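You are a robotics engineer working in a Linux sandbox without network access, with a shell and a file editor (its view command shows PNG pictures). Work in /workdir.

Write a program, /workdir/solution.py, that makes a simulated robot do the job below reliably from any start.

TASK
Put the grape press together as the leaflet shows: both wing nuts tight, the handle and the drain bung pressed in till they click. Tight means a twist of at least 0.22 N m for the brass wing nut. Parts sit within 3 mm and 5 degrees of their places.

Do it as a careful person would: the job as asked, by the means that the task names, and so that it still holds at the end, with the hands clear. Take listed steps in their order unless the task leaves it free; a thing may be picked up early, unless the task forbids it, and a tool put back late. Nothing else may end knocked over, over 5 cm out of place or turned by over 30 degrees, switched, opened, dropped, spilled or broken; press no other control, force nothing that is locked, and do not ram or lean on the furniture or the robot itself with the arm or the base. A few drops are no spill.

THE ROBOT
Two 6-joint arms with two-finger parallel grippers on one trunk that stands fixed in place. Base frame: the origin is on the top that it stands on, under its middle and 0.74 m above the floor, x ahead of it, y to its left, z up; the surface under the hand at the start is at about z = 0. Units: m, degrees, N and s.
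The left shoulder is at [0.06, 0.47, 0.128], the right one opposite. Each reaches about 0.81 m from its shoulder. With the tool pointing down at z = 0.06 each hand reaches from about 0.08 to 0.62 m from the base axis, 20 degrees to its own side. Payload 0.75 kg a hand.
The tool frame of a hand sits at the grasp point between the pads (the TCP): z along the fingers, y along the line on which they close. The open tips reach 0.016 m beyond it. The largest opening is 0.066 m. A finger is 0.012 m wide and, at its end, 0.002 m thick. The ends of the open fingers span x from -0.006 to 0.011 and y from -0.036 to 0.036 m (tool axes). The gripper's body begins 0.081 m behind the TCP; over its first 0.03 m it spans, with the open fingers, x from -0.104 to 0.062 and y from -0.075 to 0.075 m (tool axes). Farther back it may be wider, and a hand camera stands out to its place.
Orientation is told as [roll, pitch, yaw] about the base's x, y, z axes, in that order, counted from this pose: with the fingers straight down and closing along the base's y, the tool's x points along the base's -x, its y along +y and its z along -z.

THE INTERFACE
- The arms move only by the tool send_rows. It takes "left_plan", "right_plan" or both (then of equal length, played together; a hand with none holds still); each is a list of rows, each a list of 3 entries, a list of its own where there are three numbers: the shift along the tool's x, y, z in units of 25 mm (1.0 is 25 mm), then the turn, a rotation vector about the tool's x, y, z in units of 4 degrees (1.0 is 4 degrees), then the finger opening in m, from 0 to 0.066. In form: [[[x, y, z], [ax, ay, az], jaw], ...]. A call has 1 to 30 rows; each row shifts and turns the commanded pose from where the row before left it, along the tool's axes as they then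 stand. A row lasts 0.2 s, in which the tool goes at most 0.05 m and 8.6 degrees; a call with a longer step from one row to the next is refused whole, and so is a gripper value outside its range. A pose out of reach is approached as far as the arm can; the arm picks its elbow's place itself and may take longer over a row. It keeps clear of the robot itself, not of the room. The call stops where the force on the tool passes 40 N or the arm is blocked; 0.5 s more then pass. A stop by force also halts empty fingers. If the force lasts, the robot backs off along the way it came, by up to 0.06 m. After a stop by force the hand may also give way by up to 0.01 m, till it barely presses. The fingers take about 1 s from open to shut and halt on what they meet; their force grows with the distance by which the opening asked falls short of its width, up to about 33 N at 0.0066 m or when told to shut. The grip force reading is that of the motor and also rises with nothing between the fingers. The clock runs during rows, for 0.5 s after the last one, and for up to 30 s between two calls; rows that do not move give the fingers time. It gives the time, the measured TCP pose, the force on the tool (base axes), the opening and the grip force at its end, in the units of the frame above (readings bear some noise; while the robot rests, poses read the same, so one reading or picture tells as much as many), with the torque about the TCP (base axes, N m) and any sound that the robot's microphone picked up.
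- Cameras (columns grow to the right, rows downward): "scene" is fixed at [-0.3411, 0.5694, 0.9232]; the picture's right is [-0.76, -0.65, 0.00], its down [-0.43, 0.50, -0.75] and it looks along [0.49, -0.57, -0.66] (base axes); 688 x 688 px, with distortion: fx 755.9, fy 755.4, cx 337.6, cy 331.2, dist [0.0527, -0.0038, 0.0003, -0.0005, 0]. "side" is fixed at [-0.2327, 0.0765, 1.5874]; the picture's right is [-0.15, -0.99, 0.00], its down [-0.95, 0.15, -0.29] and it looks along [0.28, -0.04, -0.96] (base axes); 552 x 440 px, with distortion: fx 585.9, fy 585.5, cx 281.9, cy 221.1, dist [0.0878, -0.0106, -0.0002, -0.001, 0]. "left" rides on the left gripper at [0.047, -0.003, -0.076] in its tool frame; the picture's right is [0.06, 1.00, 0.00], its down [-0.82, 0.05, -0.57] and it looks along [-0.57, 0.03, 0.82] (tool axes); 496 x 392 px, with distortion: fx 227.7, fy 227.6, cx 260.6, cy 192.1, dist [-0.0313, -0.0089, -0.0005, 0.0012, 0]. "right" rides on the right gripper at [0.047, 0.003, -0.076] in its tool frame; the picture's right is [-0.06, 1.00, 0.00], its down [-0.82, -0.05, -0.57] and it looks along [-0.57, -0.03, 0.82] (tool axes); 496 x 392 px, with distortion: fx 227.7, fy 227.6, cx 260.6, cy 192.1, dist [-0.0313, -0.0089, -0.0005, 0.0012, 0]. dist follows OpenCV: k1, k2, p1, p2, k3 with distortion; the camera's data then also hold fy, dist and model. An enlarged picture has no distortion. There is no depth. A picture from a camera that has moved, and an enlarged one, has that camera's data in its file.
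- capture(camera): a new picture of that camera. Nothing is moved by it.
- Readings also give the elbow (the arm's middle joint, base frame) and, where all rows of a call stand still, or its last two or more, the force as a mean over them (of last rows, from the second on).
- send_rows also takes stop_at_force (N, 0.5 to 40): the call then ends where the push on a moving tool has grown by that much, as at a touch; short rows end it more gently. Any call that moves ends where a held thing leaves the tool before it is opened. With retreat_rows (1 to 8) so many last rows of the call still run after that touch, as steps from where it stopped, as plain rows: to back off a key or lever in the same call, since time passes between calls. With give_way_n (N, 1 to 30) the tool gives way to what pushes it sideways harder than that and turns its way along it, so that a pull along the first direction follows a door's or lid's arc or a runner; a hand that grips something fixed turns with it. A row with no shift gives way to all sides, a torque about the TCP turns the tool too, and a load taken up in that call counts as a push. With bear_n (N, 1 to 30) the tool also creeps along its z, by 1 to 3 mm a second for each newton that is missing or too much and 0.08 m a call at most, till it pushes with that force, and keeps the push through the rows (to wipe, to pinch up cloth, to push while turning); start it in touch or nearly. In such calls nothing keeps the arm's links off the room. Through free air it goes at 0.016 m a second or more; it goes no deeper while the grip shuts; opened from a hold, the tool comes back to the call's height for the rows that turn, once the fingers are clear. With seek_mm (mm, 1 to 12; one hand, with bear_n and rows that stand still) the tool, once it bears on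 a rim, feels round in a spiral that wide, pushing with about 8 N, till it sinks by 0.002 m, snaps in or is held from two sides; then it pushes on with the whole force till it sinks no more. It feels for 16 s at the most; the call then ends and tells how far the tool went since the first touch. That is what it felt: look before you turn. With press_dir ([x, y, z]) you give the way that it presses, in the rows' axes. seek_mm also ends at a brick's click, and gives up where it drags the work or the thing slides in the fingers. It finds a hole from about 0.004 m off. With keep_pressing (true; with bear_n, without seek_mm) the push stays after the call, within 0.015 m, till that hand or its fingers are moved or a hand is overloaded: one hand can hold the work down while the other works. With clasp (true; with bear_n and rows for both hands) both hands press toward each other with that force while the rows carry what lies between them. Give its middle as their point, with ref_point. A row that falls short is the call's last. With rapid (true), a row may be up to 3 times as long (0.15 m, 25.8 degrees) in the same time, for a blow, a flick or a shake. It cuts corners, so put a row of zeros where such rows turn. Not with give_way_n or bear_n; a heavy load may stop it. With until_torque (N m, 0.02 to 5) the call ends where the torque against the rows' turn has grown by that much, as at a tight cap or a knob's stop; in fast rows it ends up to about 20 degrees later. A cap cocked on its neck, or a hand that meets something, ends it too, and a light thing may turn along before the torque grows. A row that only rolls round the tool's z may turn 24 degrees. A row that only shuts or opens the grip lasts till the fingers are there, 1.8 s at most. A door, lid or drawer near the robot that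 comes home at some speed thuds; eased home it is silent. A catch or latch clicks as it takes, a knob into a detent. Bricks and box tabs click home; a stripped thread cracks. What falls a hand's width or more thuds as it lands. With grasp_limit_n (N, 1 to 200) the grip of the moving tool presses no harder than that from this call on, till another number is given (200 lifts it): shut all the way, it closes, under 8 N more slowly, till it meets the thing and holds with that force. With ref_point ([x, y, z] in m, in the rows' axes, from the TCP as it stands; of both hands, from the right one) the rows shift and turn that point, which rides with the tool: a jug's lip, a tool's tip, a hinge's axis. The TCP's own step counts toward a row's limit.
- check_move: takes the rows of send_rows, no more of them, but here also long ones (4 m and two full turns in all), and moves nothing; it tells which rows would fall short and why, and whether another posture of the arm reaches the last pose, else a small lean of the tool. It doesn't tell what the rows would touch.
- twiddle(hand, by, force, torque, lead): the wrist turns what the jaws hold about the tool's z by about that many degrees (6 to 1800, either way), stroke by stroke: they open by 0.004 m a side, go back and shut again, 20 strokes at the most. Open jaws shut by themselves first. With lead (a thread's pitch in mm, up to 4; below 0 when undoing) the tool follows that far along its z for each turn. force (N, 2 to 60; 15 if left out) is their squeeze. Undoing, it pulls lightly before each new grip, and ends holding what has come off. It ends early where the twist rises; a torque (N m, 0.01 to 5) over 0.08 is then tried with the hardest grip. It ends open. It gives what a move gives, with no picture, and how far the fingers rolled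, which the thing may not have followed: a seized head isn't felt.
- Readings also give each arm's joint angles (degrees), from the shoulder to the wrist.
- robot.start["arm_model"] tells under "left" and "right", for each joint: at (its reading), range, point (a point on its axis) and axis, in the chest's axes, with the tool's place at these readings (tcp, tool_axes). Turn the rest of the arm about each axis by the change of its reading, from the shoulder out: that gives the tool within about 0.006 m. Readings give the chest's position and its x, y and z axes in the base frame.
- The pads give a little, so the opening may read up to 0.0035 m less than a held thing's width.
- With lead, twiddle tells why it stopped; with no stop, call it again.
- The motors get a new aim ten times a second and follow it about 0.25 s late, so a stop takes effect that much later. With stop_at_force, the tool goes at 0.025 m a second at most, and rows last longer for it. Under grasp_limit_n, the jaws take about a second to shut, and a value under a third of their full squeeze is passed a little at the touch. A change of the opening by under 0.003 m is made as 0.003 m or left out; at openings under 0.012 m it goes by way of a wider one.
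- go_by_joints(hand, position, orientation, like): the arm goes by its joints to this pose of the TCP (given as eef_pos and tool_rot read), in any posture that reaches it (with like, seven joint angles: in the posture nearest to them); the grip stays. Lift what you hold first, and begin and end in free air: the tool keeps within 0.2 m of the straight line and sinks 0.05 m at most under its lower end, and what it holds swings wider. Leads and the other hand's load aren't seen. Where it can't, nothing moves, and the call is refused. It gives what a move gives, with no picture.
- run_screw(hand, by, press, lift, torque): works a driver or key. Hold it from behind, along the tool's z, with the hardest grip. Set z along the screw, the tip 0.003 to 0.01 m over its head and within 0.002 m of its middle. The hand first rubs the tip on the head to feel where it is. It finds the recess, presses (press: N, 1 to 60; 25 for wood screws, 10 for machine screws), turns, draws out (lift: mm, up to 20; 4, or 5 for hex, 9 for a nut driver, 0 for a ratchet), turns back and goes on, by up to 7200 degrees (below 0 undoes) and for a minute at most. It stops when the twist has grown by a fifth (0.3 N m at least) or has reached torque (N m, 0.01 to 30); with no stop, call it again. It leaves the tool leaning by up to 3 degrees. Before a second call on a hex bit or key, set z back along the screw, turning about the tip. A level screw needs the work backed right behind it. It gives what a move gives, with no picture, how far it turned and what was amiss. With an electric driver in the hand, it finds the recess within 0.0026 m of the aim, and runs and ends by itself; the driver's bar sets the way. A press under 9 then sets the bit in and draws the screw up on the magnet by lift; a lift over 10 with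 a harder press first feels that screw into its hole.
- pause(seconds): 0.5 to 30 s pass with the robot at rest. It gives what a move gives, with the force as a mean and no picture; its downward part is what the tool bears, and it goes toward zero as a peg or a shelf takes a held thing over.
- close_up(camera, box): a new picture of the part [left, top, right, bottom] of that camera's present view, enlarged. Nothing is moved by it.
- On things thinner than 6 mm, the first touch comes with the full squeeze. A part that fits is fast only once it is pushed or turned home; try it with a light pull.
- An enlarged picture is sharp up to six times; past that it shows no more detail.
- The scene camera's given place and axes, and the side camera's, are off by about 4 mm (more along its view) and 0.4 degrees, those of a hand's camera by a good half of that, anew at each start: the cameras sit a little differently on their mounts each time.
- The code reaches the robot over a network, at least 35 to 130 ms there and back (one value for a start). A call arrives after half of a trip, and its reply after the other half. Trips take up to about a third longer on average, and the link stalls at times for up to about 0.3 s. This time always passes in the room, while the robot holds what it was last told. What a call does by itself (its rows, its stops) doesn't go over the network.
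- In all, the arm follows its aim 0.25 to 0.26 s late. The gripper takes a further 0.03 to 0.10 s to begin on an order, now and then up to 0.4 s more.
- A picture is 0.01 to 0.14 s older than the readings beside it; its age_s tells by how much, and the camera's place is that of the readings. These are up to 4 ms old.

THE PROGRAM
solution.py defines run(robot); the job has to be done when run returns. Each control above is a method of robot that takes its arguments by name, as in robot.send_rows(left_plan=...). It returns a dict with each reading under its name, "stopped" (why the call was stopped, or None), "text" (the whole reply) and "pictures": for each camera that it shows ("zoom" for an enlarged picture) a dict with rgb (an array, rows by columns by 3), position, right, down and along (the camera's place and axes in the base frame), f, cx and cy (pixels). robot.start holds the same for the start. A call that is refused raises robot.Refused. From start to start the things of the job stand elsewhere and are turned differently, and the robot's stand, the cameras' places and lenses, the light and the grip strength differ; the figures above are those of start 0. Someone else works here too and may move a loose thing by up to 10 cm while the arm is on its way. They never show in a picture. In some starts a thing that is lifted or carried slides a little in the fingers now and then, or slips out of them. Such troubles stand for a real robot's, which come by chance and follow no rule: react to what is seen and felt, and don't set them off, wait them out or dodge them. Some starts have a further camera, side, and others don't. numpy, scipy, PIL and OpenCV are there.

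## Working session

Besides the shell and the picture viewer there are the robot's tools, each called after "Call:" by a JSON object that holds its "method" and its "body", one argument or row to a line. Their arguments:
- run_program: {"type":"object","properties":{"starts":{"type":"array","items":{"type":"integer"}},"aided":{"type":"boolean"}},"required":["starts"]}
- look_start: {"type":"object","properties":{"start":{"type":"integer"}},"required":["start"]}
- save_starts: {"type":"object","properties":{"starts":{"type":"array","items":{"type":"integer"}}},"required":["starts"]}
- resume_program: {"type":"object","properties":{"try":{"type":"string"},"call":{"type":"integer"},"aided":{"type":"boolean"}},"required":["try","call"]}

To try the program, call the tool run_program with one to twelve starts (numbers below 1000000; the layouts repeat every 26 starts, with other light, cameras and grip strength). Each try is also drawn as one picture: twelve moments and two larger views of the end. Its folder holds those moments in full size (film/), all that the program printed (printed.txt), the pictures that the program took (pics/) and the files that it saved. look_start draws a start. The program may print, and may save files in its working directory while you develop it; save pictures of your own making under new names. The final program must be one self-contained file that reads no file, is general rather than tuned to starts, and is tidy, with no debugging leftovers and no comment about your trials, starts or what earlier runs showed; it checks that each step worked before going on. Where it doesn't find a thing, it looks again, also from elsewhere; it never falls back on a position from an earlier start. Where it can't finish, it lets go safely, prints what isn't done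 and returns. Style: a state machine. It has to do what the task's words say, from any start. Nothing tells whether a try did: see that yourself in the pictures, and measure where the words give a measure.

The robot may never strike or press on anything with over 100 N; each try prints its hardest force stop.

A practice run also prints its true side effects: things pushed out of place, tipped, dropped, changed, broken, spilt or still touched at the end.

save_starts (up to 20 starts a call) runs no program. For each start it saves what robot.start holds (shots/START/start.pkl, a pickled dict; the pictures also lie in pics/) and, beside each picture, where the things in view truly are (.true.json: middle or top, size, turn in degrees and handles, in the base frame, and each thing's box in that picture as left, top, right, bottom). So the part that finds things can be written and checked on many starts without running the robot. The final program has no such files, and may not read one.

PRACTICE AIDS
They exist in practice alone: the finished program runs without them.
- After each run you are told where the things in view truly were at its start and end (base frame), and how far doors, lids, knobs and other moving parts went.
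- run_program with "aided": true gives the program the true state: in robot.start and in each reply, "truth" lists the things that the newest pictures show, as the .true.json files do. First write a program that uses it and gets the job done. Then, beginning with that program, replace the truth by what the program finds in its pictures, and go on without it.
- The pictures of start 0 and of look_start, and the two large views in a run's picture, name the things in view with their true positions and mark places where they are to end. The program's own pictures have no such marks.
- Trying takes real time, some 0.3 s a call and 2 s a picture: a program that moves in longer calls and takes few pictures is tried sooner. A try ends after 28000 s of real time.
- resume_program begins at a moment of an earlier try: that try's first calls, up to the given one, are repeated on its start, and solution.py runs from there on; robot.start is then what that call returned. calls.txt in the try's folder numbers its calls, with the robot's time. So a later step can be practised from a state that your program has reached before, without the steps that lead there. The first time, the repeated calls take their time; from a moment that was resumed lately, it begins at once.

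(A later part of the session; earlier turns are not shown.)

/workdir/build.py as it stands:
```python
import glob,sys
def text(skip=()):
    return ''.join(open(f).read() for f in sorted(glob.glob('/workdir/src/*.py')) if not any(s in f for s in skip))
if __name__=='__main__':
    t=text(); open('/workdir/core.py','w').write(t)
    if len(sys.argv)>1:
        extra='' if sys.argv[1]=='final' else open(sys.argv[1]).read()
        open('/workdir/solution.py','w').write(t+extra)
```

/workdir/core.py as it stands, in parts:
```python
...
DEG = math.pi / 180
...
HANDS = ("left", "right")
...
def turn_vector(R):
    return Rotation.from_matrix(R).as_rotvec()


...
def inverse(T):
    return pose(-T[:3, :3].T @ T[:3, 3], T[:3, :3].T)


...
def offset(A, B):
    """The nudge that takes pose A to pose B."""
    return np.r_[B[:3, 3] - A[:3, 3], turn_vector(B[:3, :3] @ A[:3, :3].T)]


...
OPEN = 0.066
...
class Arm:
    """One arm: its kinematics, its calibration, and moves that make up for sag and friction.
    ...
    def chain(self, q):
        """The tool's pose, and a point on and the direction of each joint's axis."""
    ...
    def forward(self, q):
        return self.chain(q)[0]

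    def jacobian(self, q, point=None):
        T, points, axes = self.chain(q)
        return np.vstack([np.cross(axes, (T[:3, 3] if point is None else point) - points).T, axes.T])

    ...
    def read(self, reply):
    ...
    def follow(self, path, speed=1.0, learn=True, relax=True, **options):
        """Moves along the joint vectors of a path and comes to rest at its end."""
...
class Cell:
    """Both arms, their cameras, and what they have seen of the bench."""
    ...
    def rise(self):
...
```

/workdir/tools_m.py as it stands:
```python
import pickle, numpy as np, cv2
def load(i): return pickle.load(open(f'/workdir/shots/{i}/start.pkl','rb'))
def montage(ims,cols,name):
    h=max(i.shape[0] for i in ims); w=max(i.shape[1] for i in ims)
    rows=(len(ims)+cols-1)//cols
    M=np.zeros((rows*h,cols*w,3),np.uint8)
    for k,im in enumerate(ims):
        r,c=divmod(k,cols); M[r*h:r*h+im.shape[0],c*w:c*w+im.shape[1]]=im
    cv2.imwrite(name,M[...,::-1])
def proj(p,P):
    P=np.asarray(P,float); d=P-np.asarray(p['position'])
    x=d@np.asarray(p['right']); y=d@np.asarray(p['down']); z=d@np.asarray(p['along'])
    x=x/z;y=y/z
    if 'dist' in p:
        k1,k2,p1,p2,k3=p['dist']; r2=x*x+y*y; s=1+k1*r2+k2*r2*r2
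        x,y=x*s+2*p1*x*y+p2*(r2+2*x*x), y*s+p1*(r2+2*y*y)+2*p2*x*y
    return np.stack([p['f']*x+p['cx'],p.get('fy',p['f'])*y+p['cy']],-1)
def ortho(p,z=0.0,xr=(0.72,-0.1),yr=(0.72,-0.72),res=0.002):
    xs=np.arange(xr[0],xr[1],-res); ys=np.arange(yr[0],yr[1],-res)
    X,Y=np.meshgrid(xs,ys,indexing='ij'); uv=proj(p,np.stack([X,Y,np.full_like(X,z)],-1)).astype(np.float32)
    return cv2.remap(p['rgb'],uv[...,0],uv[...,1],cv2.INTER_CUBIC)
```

```bash
cd /workdir; python - <<'EOF'
from dev import *
import glob,types
o=pickle.load(open(sorted(glob.glob('runs/*/steps.pkl'))[-1],'rb'))
a=Arm(types.SimpleNamespace(start=load(4)),'left')
c0=o[-1][2]; q0=np.array([-10,10,75,10,75,20])*DEG
for tag,t,cmd,rd,qp,ja,p,r,f in o:
    T,pts,ax=a.chain(qp); tw=a.jacobian(qp,pts[3])[:3,:3].T@f; tt=a.jacobian(qp)[:3].T@f
    d=offset(a.forward(q0),a.forward(qp))
    print(tag[:6].ljust(6),(cmd-qp)[:3]/DEG-(c0-q0)[:3]/DEG,tw,np.array(f),'pos',d[:3]*1e3)
import os
for i in (0,1,4,8,9,23):
    s=load(i); print(i,[Arm(types.SimpleNamespace(start=s),h).nominal_mount[:3,3]*1e3 for h in HANDS],[turn_vector(Arm(types.SimpleNamespace(start=s),h).nominal_mount[:3,:3])/DEG for h in HANDS])
EOF
```

```text
stair1 [0.06 1.02 0.34] [-0.04 -1.84 -1.34] [ 0.  -0.1  4.5] pos [-0.24  1.65 -1.88]
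stair1 [0.09 1.03 0.26] [-0.14 -1.5  -1.53] [ 2.1 -0.7  5.3] pos [-0.37  1.93 -3.05]
stair1 [0.1  0.64 0.27] [ 0.   -1.27  1.78] [-13.3   2.3  -6.9] pos [-1.81  3.36 -7.66]
stair1 [0.13 0.66 0.36] [-0.04 -2.02  0.08] [-7.6  1.2 -0.8] pos [-1.72  3.49 -7.67]
stair1 [0.13 0.71 0.39] [-0.21 -1.98 -1.08] [-1.8 -0.2  3.5] pos [-1.72  3.96 -7.79]
stair1 [0.08 0.77 0.31] [-0.23 -1.3  -1.47] [ 2.5 -1.   5.1] pos [-1.27  4.77 -8.25]
stair1 [0.1  0.8  0.36] [-0.06 -1.43 -1.1 ] [ 0.3 -0.2  3.7] pos [-1.61  5.74 -8.46]
stair1 [0.14 0.84 0.38] [-0.22 -1.6  -1.85] [ 3.3 -1.1  6.4] pos [-1.66  5.85 -8.71]
stair1 [0.09 0.81 0.48] [-0.4  -1.78 -1.34] [ 0.1 -1.   4.5] pos [-1.33  6.56 -9.1 ]
stair1 [0.15 0.82 0.37] [-0.29 -1.94 -0.07] [-6.7  0.4 -0.2] pos [ -1.46   6.99 -10.27]
stair1 [0.19 0.86 0.4 ] [-0.54 -1.74 -1.5 ] [ 1.  -1.5  5.1] pos [ -1.49   7.13 -10.51]
stair1 [0.09 0.85 0.46] [-0.51 -1.97 -0.78] [-3.4 -0.7  2.4] pos [ -1.91   8.51 -11.16]
stair1 [0.03 0.92 0.41] [-0.47 -1.7  -1.45] [ 0.9 -1.3  4.9] pos [ -2.06   9.48 -11.64]
stair1 [-0.    0.76  0.48] [-0.35 -1.79  0.26] [-7.8  0.4 -1.3] pos [ -2.33  10.15 -13.44]
mid    [-0.11 -0.95  0.15] [0.23 1.75 1.9 ] [-3.1  1.1 -6.6] pos [ 0.73  1.57 -7.47]
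stair- [-0.14 -1.51  0.23] [0.07 3.82 2.36] [ 2.1 -0.2 -7.7] pos [ 2.14 -1.62  1.21]
stair- [-0.18 -1.41  0.14] [0.38 3.44 1.46] [ 5.3  0.  -4.4] pos [ 2.05 -1.94  2.29]
stair- [-0.21 -1.15  0.19] [ 0.28  2.9  -0.23] [11.7 -1.4  2. ] pos [ 2.67 -2.75  5.92]
stair- [-0.2  -1.17  0.15] [0.04 3.07 1.23] [ 5.  -0.8 -3.6] pos [ 2.63 -3.27  6.19]
stair- [-0.18 -1.13  0.02] [0.59 3.08 1.77] [ 2.6  1.  -5.7] pos [ 2.27 -3.84  6.47]
stair- [-0.13 -1.21  0.29] [0.4  2.83 2.55] [-2.2  1.4 -8.8] pos [ 2.18 -4.7   7.89]
stair- [-0.04 -1.18  0.27] [ 0.59  3.55 -0.3 ] [14.5 -1.2  2.6] pos [ 3.04 -6.01  9.29]
stair- [-0.02 -1.21  0.23] [0.01 3.58 1.5 ] [ 5.5 -1.  -4.4] pos [ 2.97 -6.57  9.54]
stair- [-0.06 -1.18  0.13] [0.3  3.04 0.01] [11.  -1.3  1.2] pos [ 2.56 -7.46  9.7 ]
stair- [-0.09 -1.2   0.09] [0.09 4.13 1.92] [ 5.5 -0.8 -5.8] pos [ 2.5  -7.58 10.06]
stair- [ 0.   -1.2   0.06] [0.17 3.3  0.04] [11.7 -1.8  1.2] pos [ 2.84 -8.89 10.78]
stair- [ 0.02 -1.21  0.  ] [0.34 3.27 0.76] [ 8.2 -0.7 -1.6] pos [ 2.68 -9.44 11.15]
stair- [ 0.01 -1.1  -0.01] [ 0.42  2.87 -0.04] [10.7 -1.   1.4] pos [ 2.49 -9.71 12.73]
stair- [ 0.08 -1.13 -0.03] [0.38 3.16 1.77] [ 2.9  0.4 -5.6] pos [  2.33 -10.66  13.1 ]
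mid    [0.14 0.68 0.65] [-0.18 -1.15 -1.48] [ 3.  -1.   5.3] pos [-0.29 -2.31  9.61]
j0     [0.2  0.61 0.58] [ 0.43 -0.98 -0.64] [-0.2  1.1  2.1] pos [-0.14 -0.05  8.71]
j0     [0.26 0.6  0.54] [-0.09 -1.79 -1.75] [ 2.1 -0.6  6.1] pos [-0.18  0.08  8.36]
j0     [0.13 0.63 0.35] [-0.51 -1.14 -1.74] [ 4.2 -2.   6.3] pos [-0.58  1.85  7.36]
j0     [0.2  0.64 0.3 ] [-0.51 -1.17 -1.64] [ 3.6 -1.9  5.9] pos [-0.71  1.87  7.12]
j0     [0.19 0.59 0.33] [-0.57 -1.09 -1.43] [ 2.8 -1.9  5.1] pos [-0.43  2.54  6.88]
j0     [0.17 0.58 0.28] [-0.64 -1.16 -1.64] [ 3.6 -2.2  5.9] pos [-0.36  3.29  6.54]
j0     [0.12 0.6  0.25] [-0.58 -1.22 -2.11] [ 5.7 -2.4  7.7] pos [-0.51  4.36  6.46]
j0     [0.19 0.59 0.22] [-0.06 -0.79 -1.63] [ 5.1 -1.   6. ] pos [-0.53  4.37  6.23]
mid    [-0.12  0.59  0.16] [ 0.34 -1.52  0.74] [-8.9  2.4 -3.4] pos [-0.93  1.07  5.92]
j1     [-0.09  1.11  0.2 ] [ 0.4  -1.81 -0.92] [-1.8  1.3  2.9] pos [0.44 0.55 1.26]
j1     [-0.07  0.99  0.26] [ 0.37 -1.8  -0.71] [-2.8  1.4  2.1] pos [1.02 0.24 0.13]
j1     [-0.07  1.06  0.21] [ 0.27 -1.92 -1.46] [0.4 0.6 4.9] pos [ 0.99  0.23 -0.19]
j1     [-0.06  1.11  0.19] [ 0.34 -2.14 -1.45] [-0.4  0.9  4.8] pos [ 1.1   0.11 -0.39]
j1     [-0.04  0.84  0.03] [ 0.27 -1.55  0.68] [-8.8  2.2 -3. ] pos [ 1.59 -0.07 -4.19]
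j1     [-0.04  0.89  0.03] [ 0.3  -1.97  0.28] [-8.3  2.2 -1.6] pos [ 1.54 -0.07 -4.45]
j1     [-0.03  0.93  0.06] [ 0.53 -2.    0.2 ] [-7.9  2.7 -1.3] pos [ 1.62 -0.17 -4.46]
j1     [-0.03  0.93  0.03] [ 0.04 -2.01 -0.18] [-6.3  1.2  0.1] pos [ 1.59 -0.17 -5.32]
mid    [ 0.02 -0.66  0.04] [ 0.27  2.49 -0.3 ] [10.5 -1.2  1.8] pos [ 1.61 -0.28 -5.21]
j2     [ 0.   -0.66  0.39] [-0.5   2.01 -1.77] [15.7 -4.   7.1] pos [ 1.14 -0.35 -6.39]
j2     [ 0.02 -0.64  0.27] [-0.07  2.51 -1.78] [17.7 -3.3  7.2] pos [ 0.72 -0.42 -7.43]
j2     [-0.01 -0.61  0.14] [-0.22  1.78 -1.92] [15.7 -3.3  7.5] pos [ 0.73 -0.28 -8.21]
j2     [ 0.   -0.6   0.22] [-0.32  2.56 -0.26] [10.3 -2.6  1.6] pos [ 0.46 -0.68 -8.26]
j2     [-0.01 -0.58  0.2 ] [-0.11  2.11 -1.63] [15.5 -3.   6.5] pos [ 0.2  -0.58 -8.62]
j2     [-0.01 -0.57  0.23] [ 0.01  1.99 -1.59] [14.9 -2.6  6.3] pos [ 0.09 -0.58 -8.74]
j2     [ 0.   -0.57  0.17] [ 0.08  1.86 -1.99] [16.4 -2.7  7.7] pos [-0.37 -0.55 -9.62]
j2     [-0.03 -0.55  0.08] [-0.56  1.95 -2.02] [16.6 -4.3  7.8] pos [ -0.38  -0.39 -10.32]
mid    [-0.   -0.54 -0.48] [0.44 1.86 2.32] [-4.6  1.9 -8.1] pos [ 0.47 -0.14 -7.37]
j4     [ 0.01 -0.5  -0.44] [0.29 2.01 2.28] [-3.9  1.4 -7.9] pos [-0.26  0.08 -6.94]
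j4     [ 0.02 -0.47 -0.41] [0.03 2.26 2.13] [-2.4  0.5 -7.3] pos [-0.33  0.11 -6.62]
j4     [ 0.   -0.47 -0.36] [0.35 2.28 1.97] [-1.4  1.1 -6.7] pos [-0.18  0.2  -6.26]
j4     [ 0.02 -0.46 -0.31] [0.26 2.53 2.04] [-0.9  0.8 -6.9] pos [-0.14  0.1  -5.91]
j4     [ 0.03 -0.42 -0.3 ] [0.17 2.   1.9 ] [-2.1  0.8 -6.5] pos [-1.62  0.02 -6.05]
j4     [ 0.03 -0.42 -0.21] [-0.13  2.05  2.43] [-4.7  0.5 -8.5] pos [-1.74  0.03 -5.56]
j4     [ 0.01 -0.38 -0.18] [0.21 1.76 1.15] [ 0.7  0.4 -3.8] pos [-1.79  0.1  -5.11]
j4     [ 0.01 -0.37 -0.16] [-0.05  1.59  0.84] [ 1.5 -0.4 -2.7] pos [-1.76  0.09 -4.87]
mid    [ 0.02 -0.41  0.05] [0.06 0.29 1.76] [-7.6  1.5 -6.5] pos [-1.08  0.   -3.87]
rest   [ 0.01 -0.41  0.1 ] [-0.1   0.29  1.62] [-7.  1. -6.] pos [-0.91 -0.01 -3.49]
rest   [ 0.03 -0.35  0.07] [-0.32  0.3   1.33] [-5.6  0.2 -4.9] pos [-1.07 -0.13 -3.24]
rest   [ 0.03 -0.35  0.11] [0.29 0.5  1.5 ] [-5.5  1.7 -5.5] pos [-0.92 -0.14 -2.98]
rest   [ 0.02 -0.35  0.14] [-0.01  0.54  1.35] [-4.7  0.8 -4.9] pos [-0.76 -0.15 -2.71]
rest   [ 0.02 -0.37  0.17] [-0.42  0.79  1.05] [-2.5 -0.6 -3.7] pos [-0.51 -0.15 -2.65]
rest   [ 0.02 -0.37  0.21] [-0.18  1.4   1.73] [-3.6  0.2 -6.1] pos [-0.37 -0.17 -2.41]
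0 [array([ 48.13,  -3.19, -75.36]), array([ 46.84,   2.47, -74.83])] [array([-27.98, -26.45,  83.53]), array([-26.77, -28.55,  90.15])]
1 [array([ 45.72,  -2.63, -75.12]), array([ 46.99,   3.05, -75.52])] [array([-28.1 , -26.42,  83.7 ]), array([-26.91, -28.49,  90.33])]
4 [array([ 45.92,  -3.05, -75.39]), array([ 47.01,   3.23, -75.3 ])] [array([-28.17, -26.42,  83.62]), array([-26.98, -28.57,  90.2 ])]
8 [array([ 46.26,  -4.08, -75.24]), array([ 46.48,   3.08, -74.94])] [array([-28.08, -26.45,  83.59]), array([-26.89, -28.5 ,  90.22])]
9 [array([ 47.02,  -4.35, -75.29]), array([ 46.45,   2.58, -74.96])] [array([-27.94, -26.44,  83.66]), array([-26.7 , -28.57,  90.3 ])]
23 [array([ 47.5 ,  -1.59, -75.4 ]), array([ 47.5 ,   2.48, -74.83])] [array([-28.07, -26.36,  83.63]), array([-26.83, -28.44,  90.24])]
```

```bash
cd /workdir
cat > x_steps.py <<'EOF'

import pickle,time
def run(robot):
    c=Cell(robot); c.rise(); arm=c.arms[0]
    q0=np.array([-10,10,75,0,80,0])*DEG
    arm.follow([arm.q,q0]); out=[]; robot.pause(seconds=3.)
    Z=[[0,0,0],[0,0,0],OPEN]
    def row(d=(0,0,0),w=(0,0,0)): return [[v/25 for v in d],[v/4 for v in w],OPEN]
    def go(tag,rows):
        r=robot.send_rows(left_plan=rows); arm.read(r)
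        out.append((tag,r['t'],arm.reading.copy(),r['left_eef_pos'],r['left_tool_rot'],r['left_force']))
    go('0',[Z])
    for sg in (1,-1):
        for k in range(14): go('rz%d'%sg,[row(w=(0,0,.1*sg)),Z])
    for k in range(10): go('rz+dith',[row(w=(0,0,.1)),row(d=(0,0,2)),row(d=(0,0,-2)),Z])
    for sg in (1,-1):
        for k in range(14): go('ry%d'%sg,[row(w=(0,.1*sg,0)),Z])
    for k in range(10): go('ry+dith',[row(w=(0,.1,0)),row(d=(0,0,2)),row(d=(0,0,-2)),Z])
    go('y',[row(d=(0,3,0)),Z])
    for k in range(16): go('y',[row(d=(0,.2,0)),Z])
    for k in range(8): go('rzbig',[row(w=(0,0,1.3)),Z,Z,Z,Z])
    for k in range(8): go('rzbig-',[row(w=(0,0,-1.3)),Z,Z,Z,Z])
    pickle.dump(out,open('steps.pkl','wb'))
EOF
python build.py x_steps.py
```

```text
(no output)
```

Call:
{"method": "run_program", "body": {
  "starts": [4]
}}

```text
start 4: the program ran to its end; ended at 137 s after 116 calls; force stops 0; side effects: none; picture: runs/010_start4/film.png
truly, at the start (base frame, m): oak stave middle [0.191, 0.203, 0.066], turned -94.0 degrees; oak stave middle [0.243, 0.199, 0.066], turned -94.0 degrees; oak stave middle [0.187, 0.157, 0.066], turned -94.0 degrees; oak stave middle [0.239, 0.153, 0.066], turned -94.0 degrees; oak stave middle [0.184, 0.111, 0.066], turned -94.0 degrees; oak stave middle [0.236, 0.107, 0.066], turned -94.0 degrees; oak stave middle [0.206, -0.203, 0.066], turned -92.0 degrees; oak stave middle [0.258, -0.205, 0.066], turned -92.0 degrees; oak stave middle [0.205, -0.249, 0.066], turned -92.0 degrees; oak stave middle [0.257, -0.251, 0.066], turned -92.0 degrees; oak stave middle [0.203, -0.295, 0.066], turned -92.0 degrees; oak stave middle [0.255, -0.297, 0.066], turned -92.0 degrees; black eared hoop middle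 [0.411, 0.115, 0.008], turned -82.0 degrees; tinned top hoop middle [0.398, -0.189, 0.01], turned -97.0 degrees; press follower middle [0.315, -0.401, 0.042], turned -87.0 degrees; red press beam middle [0.39, 0.488, 0.044], turned -154.0 degrees
truly, at the end (base frame, m): oak stave middle [0.191, 0.203, 0.066], turned -94.0 degrees; oak stave middle [0.243, 0.199, 0.066], turned -94.0 degrees; oak stave middle [0.187, 0.157, 0.066], turned -94.0 degrees; oak stave middle [0.239, 0.153, 0.066], turned -94.0 degrees; oak stave middle [0.184, 0.111, 0.066], turned -94.0 degrees; oak stave middle [0.236, 0.107, 0.066], turned -94.0 degrees; oak stave middle [0.206, -0.203, 0.066], turned -92.0 degrees; oak stave middle [0.258, -0.205, 0.066], turned -92.0 degrees; oak stave middle [0.205, -0.249, 0.066], turned -92.0 degrees; oak stave middle [0.257, -0.251, 0.066], turned -92.0 degrees; oak stave middle [0.203, -0.295, 0.066], turned -92.0 degrees; oak stave middle [0.255, -0.297, 0.066], turned -92.0 degrees; black eared hoop middle [0.411, 0.115, 0.008], turned -82.0 degrees; tinned top hoop middle [0.398, -0.189, 0.01], turned -97.0 degrees; press follower middle [0.315, -0.401, 0.042], turned -87.0 degrees; red press beam middle [0.39, 0.488, 0.044], turned -154.0 degrees
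```

```bash
cd /workdir; python - <<'EOF'
from dev import *
import glob,types
o=pickle.load(open(sorted(glob.glob('runs/*/steps.pkl'))[-1],'rb'))
a=Arm(types.SimpleNamespace(start=load(4)),'left')
q0=o[0][2]; T0=a.forward(q0); G={}
for tag,t,q,p,r,f in o:
    d=inverse(T0)@a.forward(q); T,pts,ax=a.chain(q); tw=a.jacobian(q,pts[3])[:3,:3].T@f
    G.setdefault(tag,[]).append(np.r_[(q-q0)/DEG,d[:3,3]*1e3,turn_vector(d[:3,:3])/DEG,tw])
N='q1 q2 q3 q4 q5 q6 x y z rx ry rz t1 t2 t3'.split()
for tag,v in G.items():
    v=np.array(v); print(tag)
    for k in ([5,11] if tag[:2]=='rz' else [1,2,4,10,13,14] if tag[:2]=='ry' else [0,5,7,11]): print('  ',N[k],v[:,k])
EOF
```

```text
0
   q1 [0.]
   q6 [0.]
   y [0.]
   rz [0.]
rz1
   q6 [0.   0.2  0.35 0.34 0.34 0.34 0.65 0.65 0.64 1.04 1.03 1.13 1.13 1.58]
   rz [0.   0.19 0.34 0.35 0.35 0.34 0.63 0.63 0.64 1.02 1.03 1.12 1.12 1.56]
rz-1
   q6 [1.58 1.64 1.34 1.34 1.34 1.24 1.24 1.24 0.95 0.95 0.46 0.45 0.45 0.45]
   rz [1.56 1.61 1.31 1.31 1.31 1.21 1.21 1.21 0.91 0.91 0.43 0.43 0.43 0.43]
rz+dith
   q6 [0.46 0.45 0.45 0.45 0.45 0.74 0.84 0.84 0.89 0.89]
   rz [0.43 0.43 0.43 0.43 0.43 0.73 0.83 0.83 0.87 0.87]
ry1
   q2 [-0.31 -0.32 -0.34 -0.31 -0.31 -0.29 -0.3  -0.34 -0.33 -0.32 -0.28 -0.26 -0.19 -0.19]
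   q3 [ 0.27  0.32  0.35  0.07 -0.01 -0.07 -0.07 -0.56 -0.6  -0.62 -0.72 -0.75 -1.03 -1.05]
   q5 [-0.14 -0.12 -0.17  0.51  0.56  0.6   0.56  1.43  1.43  1.42  1.46  1.45  1.8   1.79]
   ry [-0.17 -0.12 -0.15  0.27  0.25  0.24  0.19  0.54  0.49  0.47  0.46  0.43  0.57  0.55]
   t2 [ 0.81  0.97  0.77 -0.23 -0.33  0.45  0.22 -1.05 -1.49 -1.03 -1.02 -1.39 -1.59 -1.43]
   t3 [-0.46 -0.37 -0.25  2.4   2.05  1.2   0.99  2.13  1.82  1.79  1.79  1.36  1.74  1.27]
ry-1
   q2 [-0.17 -0.16 -0.13 -0.11 -0.14 -0.13 -0.12 -0.12 -0.12 -0.11 -0.1  -0.08 -0.1  -0.1 ]
   q3 [-1.09 -1.1  -1.15 -1.17 -1.17 -1.16 -1.12 -1.09 -1.04 -1.04 -1.02 -0.85 -0.77 -0.75]
   q5 [1.81 1.8  1.82 1.81 1.83 1.32 1.32 1.31 1.31 1.31 1.3  0.88 0.8  0.8 ]
   ry [ 0.55  0.54  0.54  0.53  0.52  0.04  0.08  0.11  0.15  0.16  0.18 -0.05 -0.07 -0.04]
   t2 [-1.58 -1.46 -1.24 -1.35 -1.   -0.89 -0.67 -0.67 -0.98 -0.   -0.58 -0.18 -0.16 -0.19]
   t3 [ 0.92  1.06  0.9   0.73  0.82 -1.81 -1.56 -1.43 -1.31 -0.85 -1.11 -1.8  -1.6  -1.6 ]
ry+dith
   q2 [-0.11 -0.14 -0.11 -0.13 -0.13 -0.13 -0.13 -0.08 -0.08 -0.06]
   q3 [-0.44 -0.37 -0.36 -0.29 -0.31 -0.31 -0.31 -0.72 -0.74 -0.78]
   q5 [0.61 0.49 0.51 0.46 0.62 0.63 0.63 1.39 1.39 1.4 ]
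   ry [ 0.06 -0.02  0.04  0.05  0.19  0.19  0.18  0.6   0.57  0.56]
   t2 [ 0.74 -0.13  0.61  0.9   0.6   0.48  0.09 -1.15 -0.46 -0.94]
   t3 [-0.95 -0.56 -0.63  0.34  0.94  1.01  0.82  1.99  1.1   0.87]
y
   q1 [0.19 0.19 0.21 0.25 0.25 0.32 0.33 0.53 0.53 0.53 0.54 0.55 0.55 0.63 0.65 0.66 0.67]
   q6 [1.16 1.16 1.23 1.25 1.25 1.33 1.34 1.48 1.48 1.48 1.49 1.44 1.44 1.58 1.54 1.59 1.6 ]
   y [1.86 1.88 2.   2.39 2.39 2.91 3.01 4.52 4.53 4.55 4.64 4.68 4.68 5.49 5.6  5.63 5.73]
   rz [1.   1.   1.04 1.02 1.02 1.03 1.03 0.98 0.98 0.98 0.98 0.93 0.93 0.98 0.93 0.97 0.97]
rzbig
   q6 [ 3.23  4.53  5.41  6.82  8.32  9.83 10.92 12.3 ]
   rz [ 2.39  3.65  4.54  5.98  7.44  8.97 10.05 11.44]
rzbig-
   q6 [11.41  9.93  8.7   7.43  6.06  4.73  3.34  2.12]
   rz [10.55  9.07  7.84  6.56  5.17  3.84  2.48  1.24]
```

```bash
cd /workdir; cat > x_steps.py <<'EOF'

import pickle,time
def run(robot):
    c=Cell(robot); c.rise(); arm=c.arms[0]
    out=[]
    robot.go_by_joints(hand='left',position=[.42,.47,.28],orientation=[0,0,0]); robot.pause(seconds=3.)
    Z=[[0,0,0],[0,0,0],OPEN]
    def row(d=(0,0,0),w=(0,0,0)): return [[v/25 for v in d],[v/4 for v in w],OPEN]
    def go(tag,rows):
        r=robot.send_rows(left_plan=rows); arm.read(r)
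        out.append((tag,r['t'],arm.reading.copy(),r['left_eef_pos'],r['left_tool_rot'],r['left_force']))
    go('0',[Z])
    for sg in (1,-1):
        for k in range(20): go('rz%d'%sg,[row(w=(0,0,.1*sg))])
    for a in (3,3,3,2,2.5,4,5): go('rzrep',[row(w=(0,0,-a)),Z,row(w=(0,0,a)),Z,Z])
    for k in range(20): go('rzback',[row(w=(0,0,-3)),Z,row(w=(0,0,3.1)),Z,Z])
    for k in range(16): go('y',[row(d=(0,-10,0)),Z,row(d=(0,10.2,0)),Z,Z])
    for k in range(14): go('ry',[row(w=(0,-3,0)),Z,row(w=(0,3.1,0)),Z,Z])
    pickle.dump(out,open('steps.pkl','wb'))
EOF
python build.py x_steps.py; cat > tmp/s1.py <<'EOF'
import sys; sys.path.insert(0,'/workdir')
from dev import *
import glob,types
o=pickle.load(open(sorted(glob.glob('runs/*/steps.pkl'))[-1],'rb'))
a=Arm(types.SimpleNamespace(start=load(4)),'left')
q0=o[0][2]; T0=a.forward(q0); G={}
for tag,t,q,p,r,f in o:
    d=inverse(T0)@a.forward(q); T,pts,ax=a.chain(q); tw=a.jacobian(q,pts[3])[:3,:3].T@f
    G.setdefault(tag,[]).append(np.r_[(q-q0)/DEG,d[:3,3]*1e3,turn_vector(d[:3,:3])/DEG,tw])
N='q1 q2 q3 q4 q5 q6 x y z rx ry rz t1 t2 t3'.split()
for tag,v in G.items():
    v=np.array(v); print(tag)
    for k in ([5] if tag[:2]=='rz' else [1,2,4,10] if tag[:2]=='ry' else [0,5,7]): print('  ',N[k],v[:,k])
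EOF
```

```text
(no output)
```

Call:
{"method": "run_program", "body": {
  "starts": [4]
}}

```text
start 4: the program ran to its end; ended at 131 s after 104 calls; force stops 0; side effects: none; picture: runs/011_start4/film.png
truly, at the start (base frame, m): oak stave middle [0.191, 0.203, 0.066], turned -94.0 degrees; oak stave middle [0.243, 0.199, 0.066], turned -94.0 degrees; oak stave middle [0.187, 0.157, 0.066], turned -94.0 degrees; oak stave middle [0.239, 0.153, 0.066], turned -94.0 degrees; oak stave middle [0.184, 0.111, 0.066], turned -94.0 degrees; oak stave middle [0.236, 0.107, 0.066], turned -94.0 degrees; oak stave middle [0.206, -0.203, 0.066], turned -92.0 degrees; oak stave middle [0.258, -0.205, 0.066], turned -92.0 degrees; oak stave middle [0.205, -0.249, 0.066], turned -92.0 degrees; oak stave middle [0.257, -0.251, 0.066], turned -92.0 degrees; oak stave middle [0.203, -0.295, 0.066], turned -92.0 degrees; oak stave middle [0.255, -0.297, 0.066], turned -92.0 degrees; black eared hoop middle [0.411, 0.115, 0.008], turned -82.0 degrees; tinned top hoop middle [0.398, -0.189, 0.01], turned -97.0 degrees; press follower middle [0.315, -0.401, 0.042], turned -87.0 degrees; red press beam middle [0.39, 0.488, 0.044], turned -154.0 degrees
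truly, at the end (base frame, m): oak stave middle [0.191, 0.203, 0.066], turned -94.0 degrees; oak stave middle [0.243, 0.199, 0.066], turned -94.0 degrees; oak stave middle [0.187, 0.157, 0.066], turned -94.0 degrees; oak stave middle [0.239, 0.153, 0.066], turned -94.0 degrees; oak stave middle [0.184, 0.111, 0.066], turned -94.0 degrees; oak stave middle [0.236, 0.107, 0.066], turned -94.0 degrees; oak stave middle [0.206, -0.203, 0.066], turned -92.0 degrees; oak stave middle [0.258, -0.205, 0.066], turned -92.0 degrees; oak stave middle [0.205, -0.249, 0.066], turned -92.0 degrees; oak stave middle [0.257, -0.251, 0.066], turned -92.0 degrees; oak stave middle [0.203, -0.295, 0.066], turned -92.0 degrees; oak stave middle [0.255, -0.297, 0.066], turned -92.0 degrees; black eared hoop middle [0.411, 0.115, 0.008], turned -82.0 degrees; tinned top hoop middle [0.398, -0.189, 0.01], turned -97.0 degrees; press follower middle [0.315, -0.401, 0.042], turned -87.0 degrees; red press beam middle [0.39, 0.488, 0.044], turned -154.0 degrees
```

```bash
cd /workdir; python tmp/s1.py
```

```text
0
   q1 [0.]
   q6 [0.]
   y [0.]
rz1
   q6 [-0.   -0.   -0.04  0.5   0.51  0.51  0.51  0.91  0.97  0.97  0.97  1.22  1.23  1.22  1.22  1.28  1.77  1.78  1.78  1.91]
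rz-1
   q6 [1.91 1.91 1.9  1.91 1.92 1.57 1.57 1.57 1.57 1.21 1.21 1.21 1.21 0.91 0.91 0.91 0.91 0.61 0.62 0.32]
rzrep
   q6 [ 0.02 -0.02 -0.23 -0.08  0.02  0.12  0.12]
rzback
   q6 [-0.02  0.08  0.08  0.28  0.59  0.7   0.5   0.8   1.    1.    1.11  1.21  1.31  1.56  1.71  1.61  1.71  1.66  1.66  2.26]
y
   q1 [0.12 0.08 0.15 0.23 0.14 0.15 0.21 0.21 0.23 0.34 0.36 0.4  0.42 0.44 0.5  0.55]
   q6 [2.21 2.19 2.28 2.36 2.27 2.28 2.36 2.36 2.37 2.47 2.53 2.6  2.61 2.62 2.7  2.72]
   y [0.88 0.66 1.08 1.5  0.99 1.08 1.41 1.41 1.4  2.09 2.26 2.4  2.59 2.77 3.1  3.46]
ry
   q2 [-1.58 -1.59 -1.49 -1.43 -1.43 -1.44 -1.33 -1.22 -1.22 -1.13 -1.13 -1.   -0.91 -0.74]
   q3 [ 0.42  0.49  0.39  0.28  0.29  0.26  0.17 -0.04  0.   -0.09 -0.09 -0.29 -0.46 -0.68]
   q5 [-0.12 -0.05 -0.05  0.33  0.32  0.29  0.48  0.67  0.72  0.82  0.83  1.1   1.21  1.53]
   ry [-1.28 -1.15 -1.15 -0.83 -0.82 -0.89 -0.68 -0.59 -0.5  -0.4  -0.4  -0.19 -0.17  0.11]
```

```bash
cd /workdir && ls -la . src runs && wc -l src/*.py && nproc && free -g
```

```text
.:
total 180
drwxr-xr-x  9 agent agent  4096 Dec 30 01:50 .
drwxr-xr-x 22 root  root   4096 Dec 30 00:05 ..
drwxr-xr-x  2 agent agent  4096 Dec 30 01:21 __pycache__
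-rw-r--r--  1 agent agent   379 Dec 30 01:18 build.py
-rw-r--r--  1 agent agent 52211 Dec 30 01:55 core.py
-rw-r--r--  1 agent agent  2978 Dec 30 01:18 dev.py
-rw-r--r--  1 agent agent  4860 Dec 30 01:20 dims.py
-rw-r--r--  1 agent agent  1256 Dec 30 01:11 kin0.py
drwxr-xr-x  2 agent agent  4096 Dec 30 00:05 pics
drwxr-xr-x 18 agent agent  4096 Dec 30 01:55 runs
drwxr-xr-x 42 agent agent  4096 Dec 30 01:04 shots
-rw-r--r--  1 agent agent 53154 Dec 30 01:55 solution.py
drwxr-xr-x  2 agent agent  4096 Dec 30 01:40 src
drwxr-xr-x  3 agent agent  4096 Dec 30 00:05 start0
drwxr-xr-x  2 agent agent  4096 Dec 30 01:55 tmp
-rw-r--r--  1 agent agent  1121 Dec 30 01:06 tools_m.py
-rw-r--r--  1 agent agent   943 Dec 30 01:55 x_steps.py
-rw-r--r--  1 agent agent  1845 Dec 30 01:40 x_survey.py

runs:
total 72
drwxr-xr-x 18 agent agent 4096 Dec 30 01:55 .
drwxr-xr-x  9 agent agent 4096 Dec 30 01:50 ..
drwxr-xr-x  4 agent agent 4096 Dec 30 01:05 003_start0
drwxr-xr-x  4 agent agent 4096 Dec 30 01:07 004_start0
drwxr-xr-x  4 agent agent 4096 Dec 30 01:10 005_start0
drwxr-xr-x  4 agent agent 4096 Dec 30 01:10 005_start26
drwxr-xr-x  4 agent agent 4096 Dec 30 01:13 006_start23
drwxr-xr-x  4 agent agent 4096 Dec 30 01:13 006_start5
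drwxr-xr-x  4 agent agent 4096 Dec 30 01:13 006_start8
drwxr-xr-x  4 agent agent 4096 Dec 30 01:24 007_start1
drwxr-xr-x  4 agent agent 4096 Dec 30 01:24 007_start4
drwxr-xr-x  4 agent agent 4096 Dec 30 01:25 007_start8
drwxr-xr-x  4 agent agent 4096 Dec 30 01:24 007_start9
drwxr-xr-x  4 agent agent 4096 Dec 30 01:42 008_start0
drwxr-xr-x  4 agent agent 4096 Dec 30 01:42 008_start1
drwxr-xr-x  4 agent agent 4096 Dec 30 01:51 009_start4
drwxr-xr-x  4 agent agent 4096 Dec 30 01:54 010_start4
drwxr-xr-x  4 agent agent 4096 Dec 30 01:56 011_start4

src:
total 76
drwxr-xr-x 2 agent agent  4096 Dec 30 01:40 .
drwxr-xr-x 9 agent agent  4096 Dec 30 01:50 ..
-rw-r--r-- 1 agent agent  2452 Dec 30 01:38 a_geom.py
-rw-r--r-- 1 agent agent  4530 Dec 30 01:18 b_mesh.py
-rw-r--r-- 1 agent agent  1111 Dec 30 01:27 c_parts.py
-rw-r--r-- 1 agent agent 16053 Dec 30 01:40 d_vision.py
-rw-r--r-- 1 agent agent 11131 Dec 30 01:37 e_arm.py
-rw-r--r-- 1 agent agent  5947 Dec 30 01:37 f_space.py
-rw-r--r-- 1 agent agent  6343 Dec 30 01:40 g_find.py
-rw-r--r-- 1 agent agent  4644 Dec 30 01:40 h_cell.py
  109 src/a_geom.py
  113 src/b_mesh.py
   25 src/c_parts.py
  325 src/d_vision.py
  235 src/e_arm.py
  130 src/f_space.py
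  121 src/g_find.py
  101 src/h_cell.py
 1159 total
2
               total        used        free      shared  buff/cache   available
Mem:               3           0           3           0           0           3
Swap:              0           0           0
```

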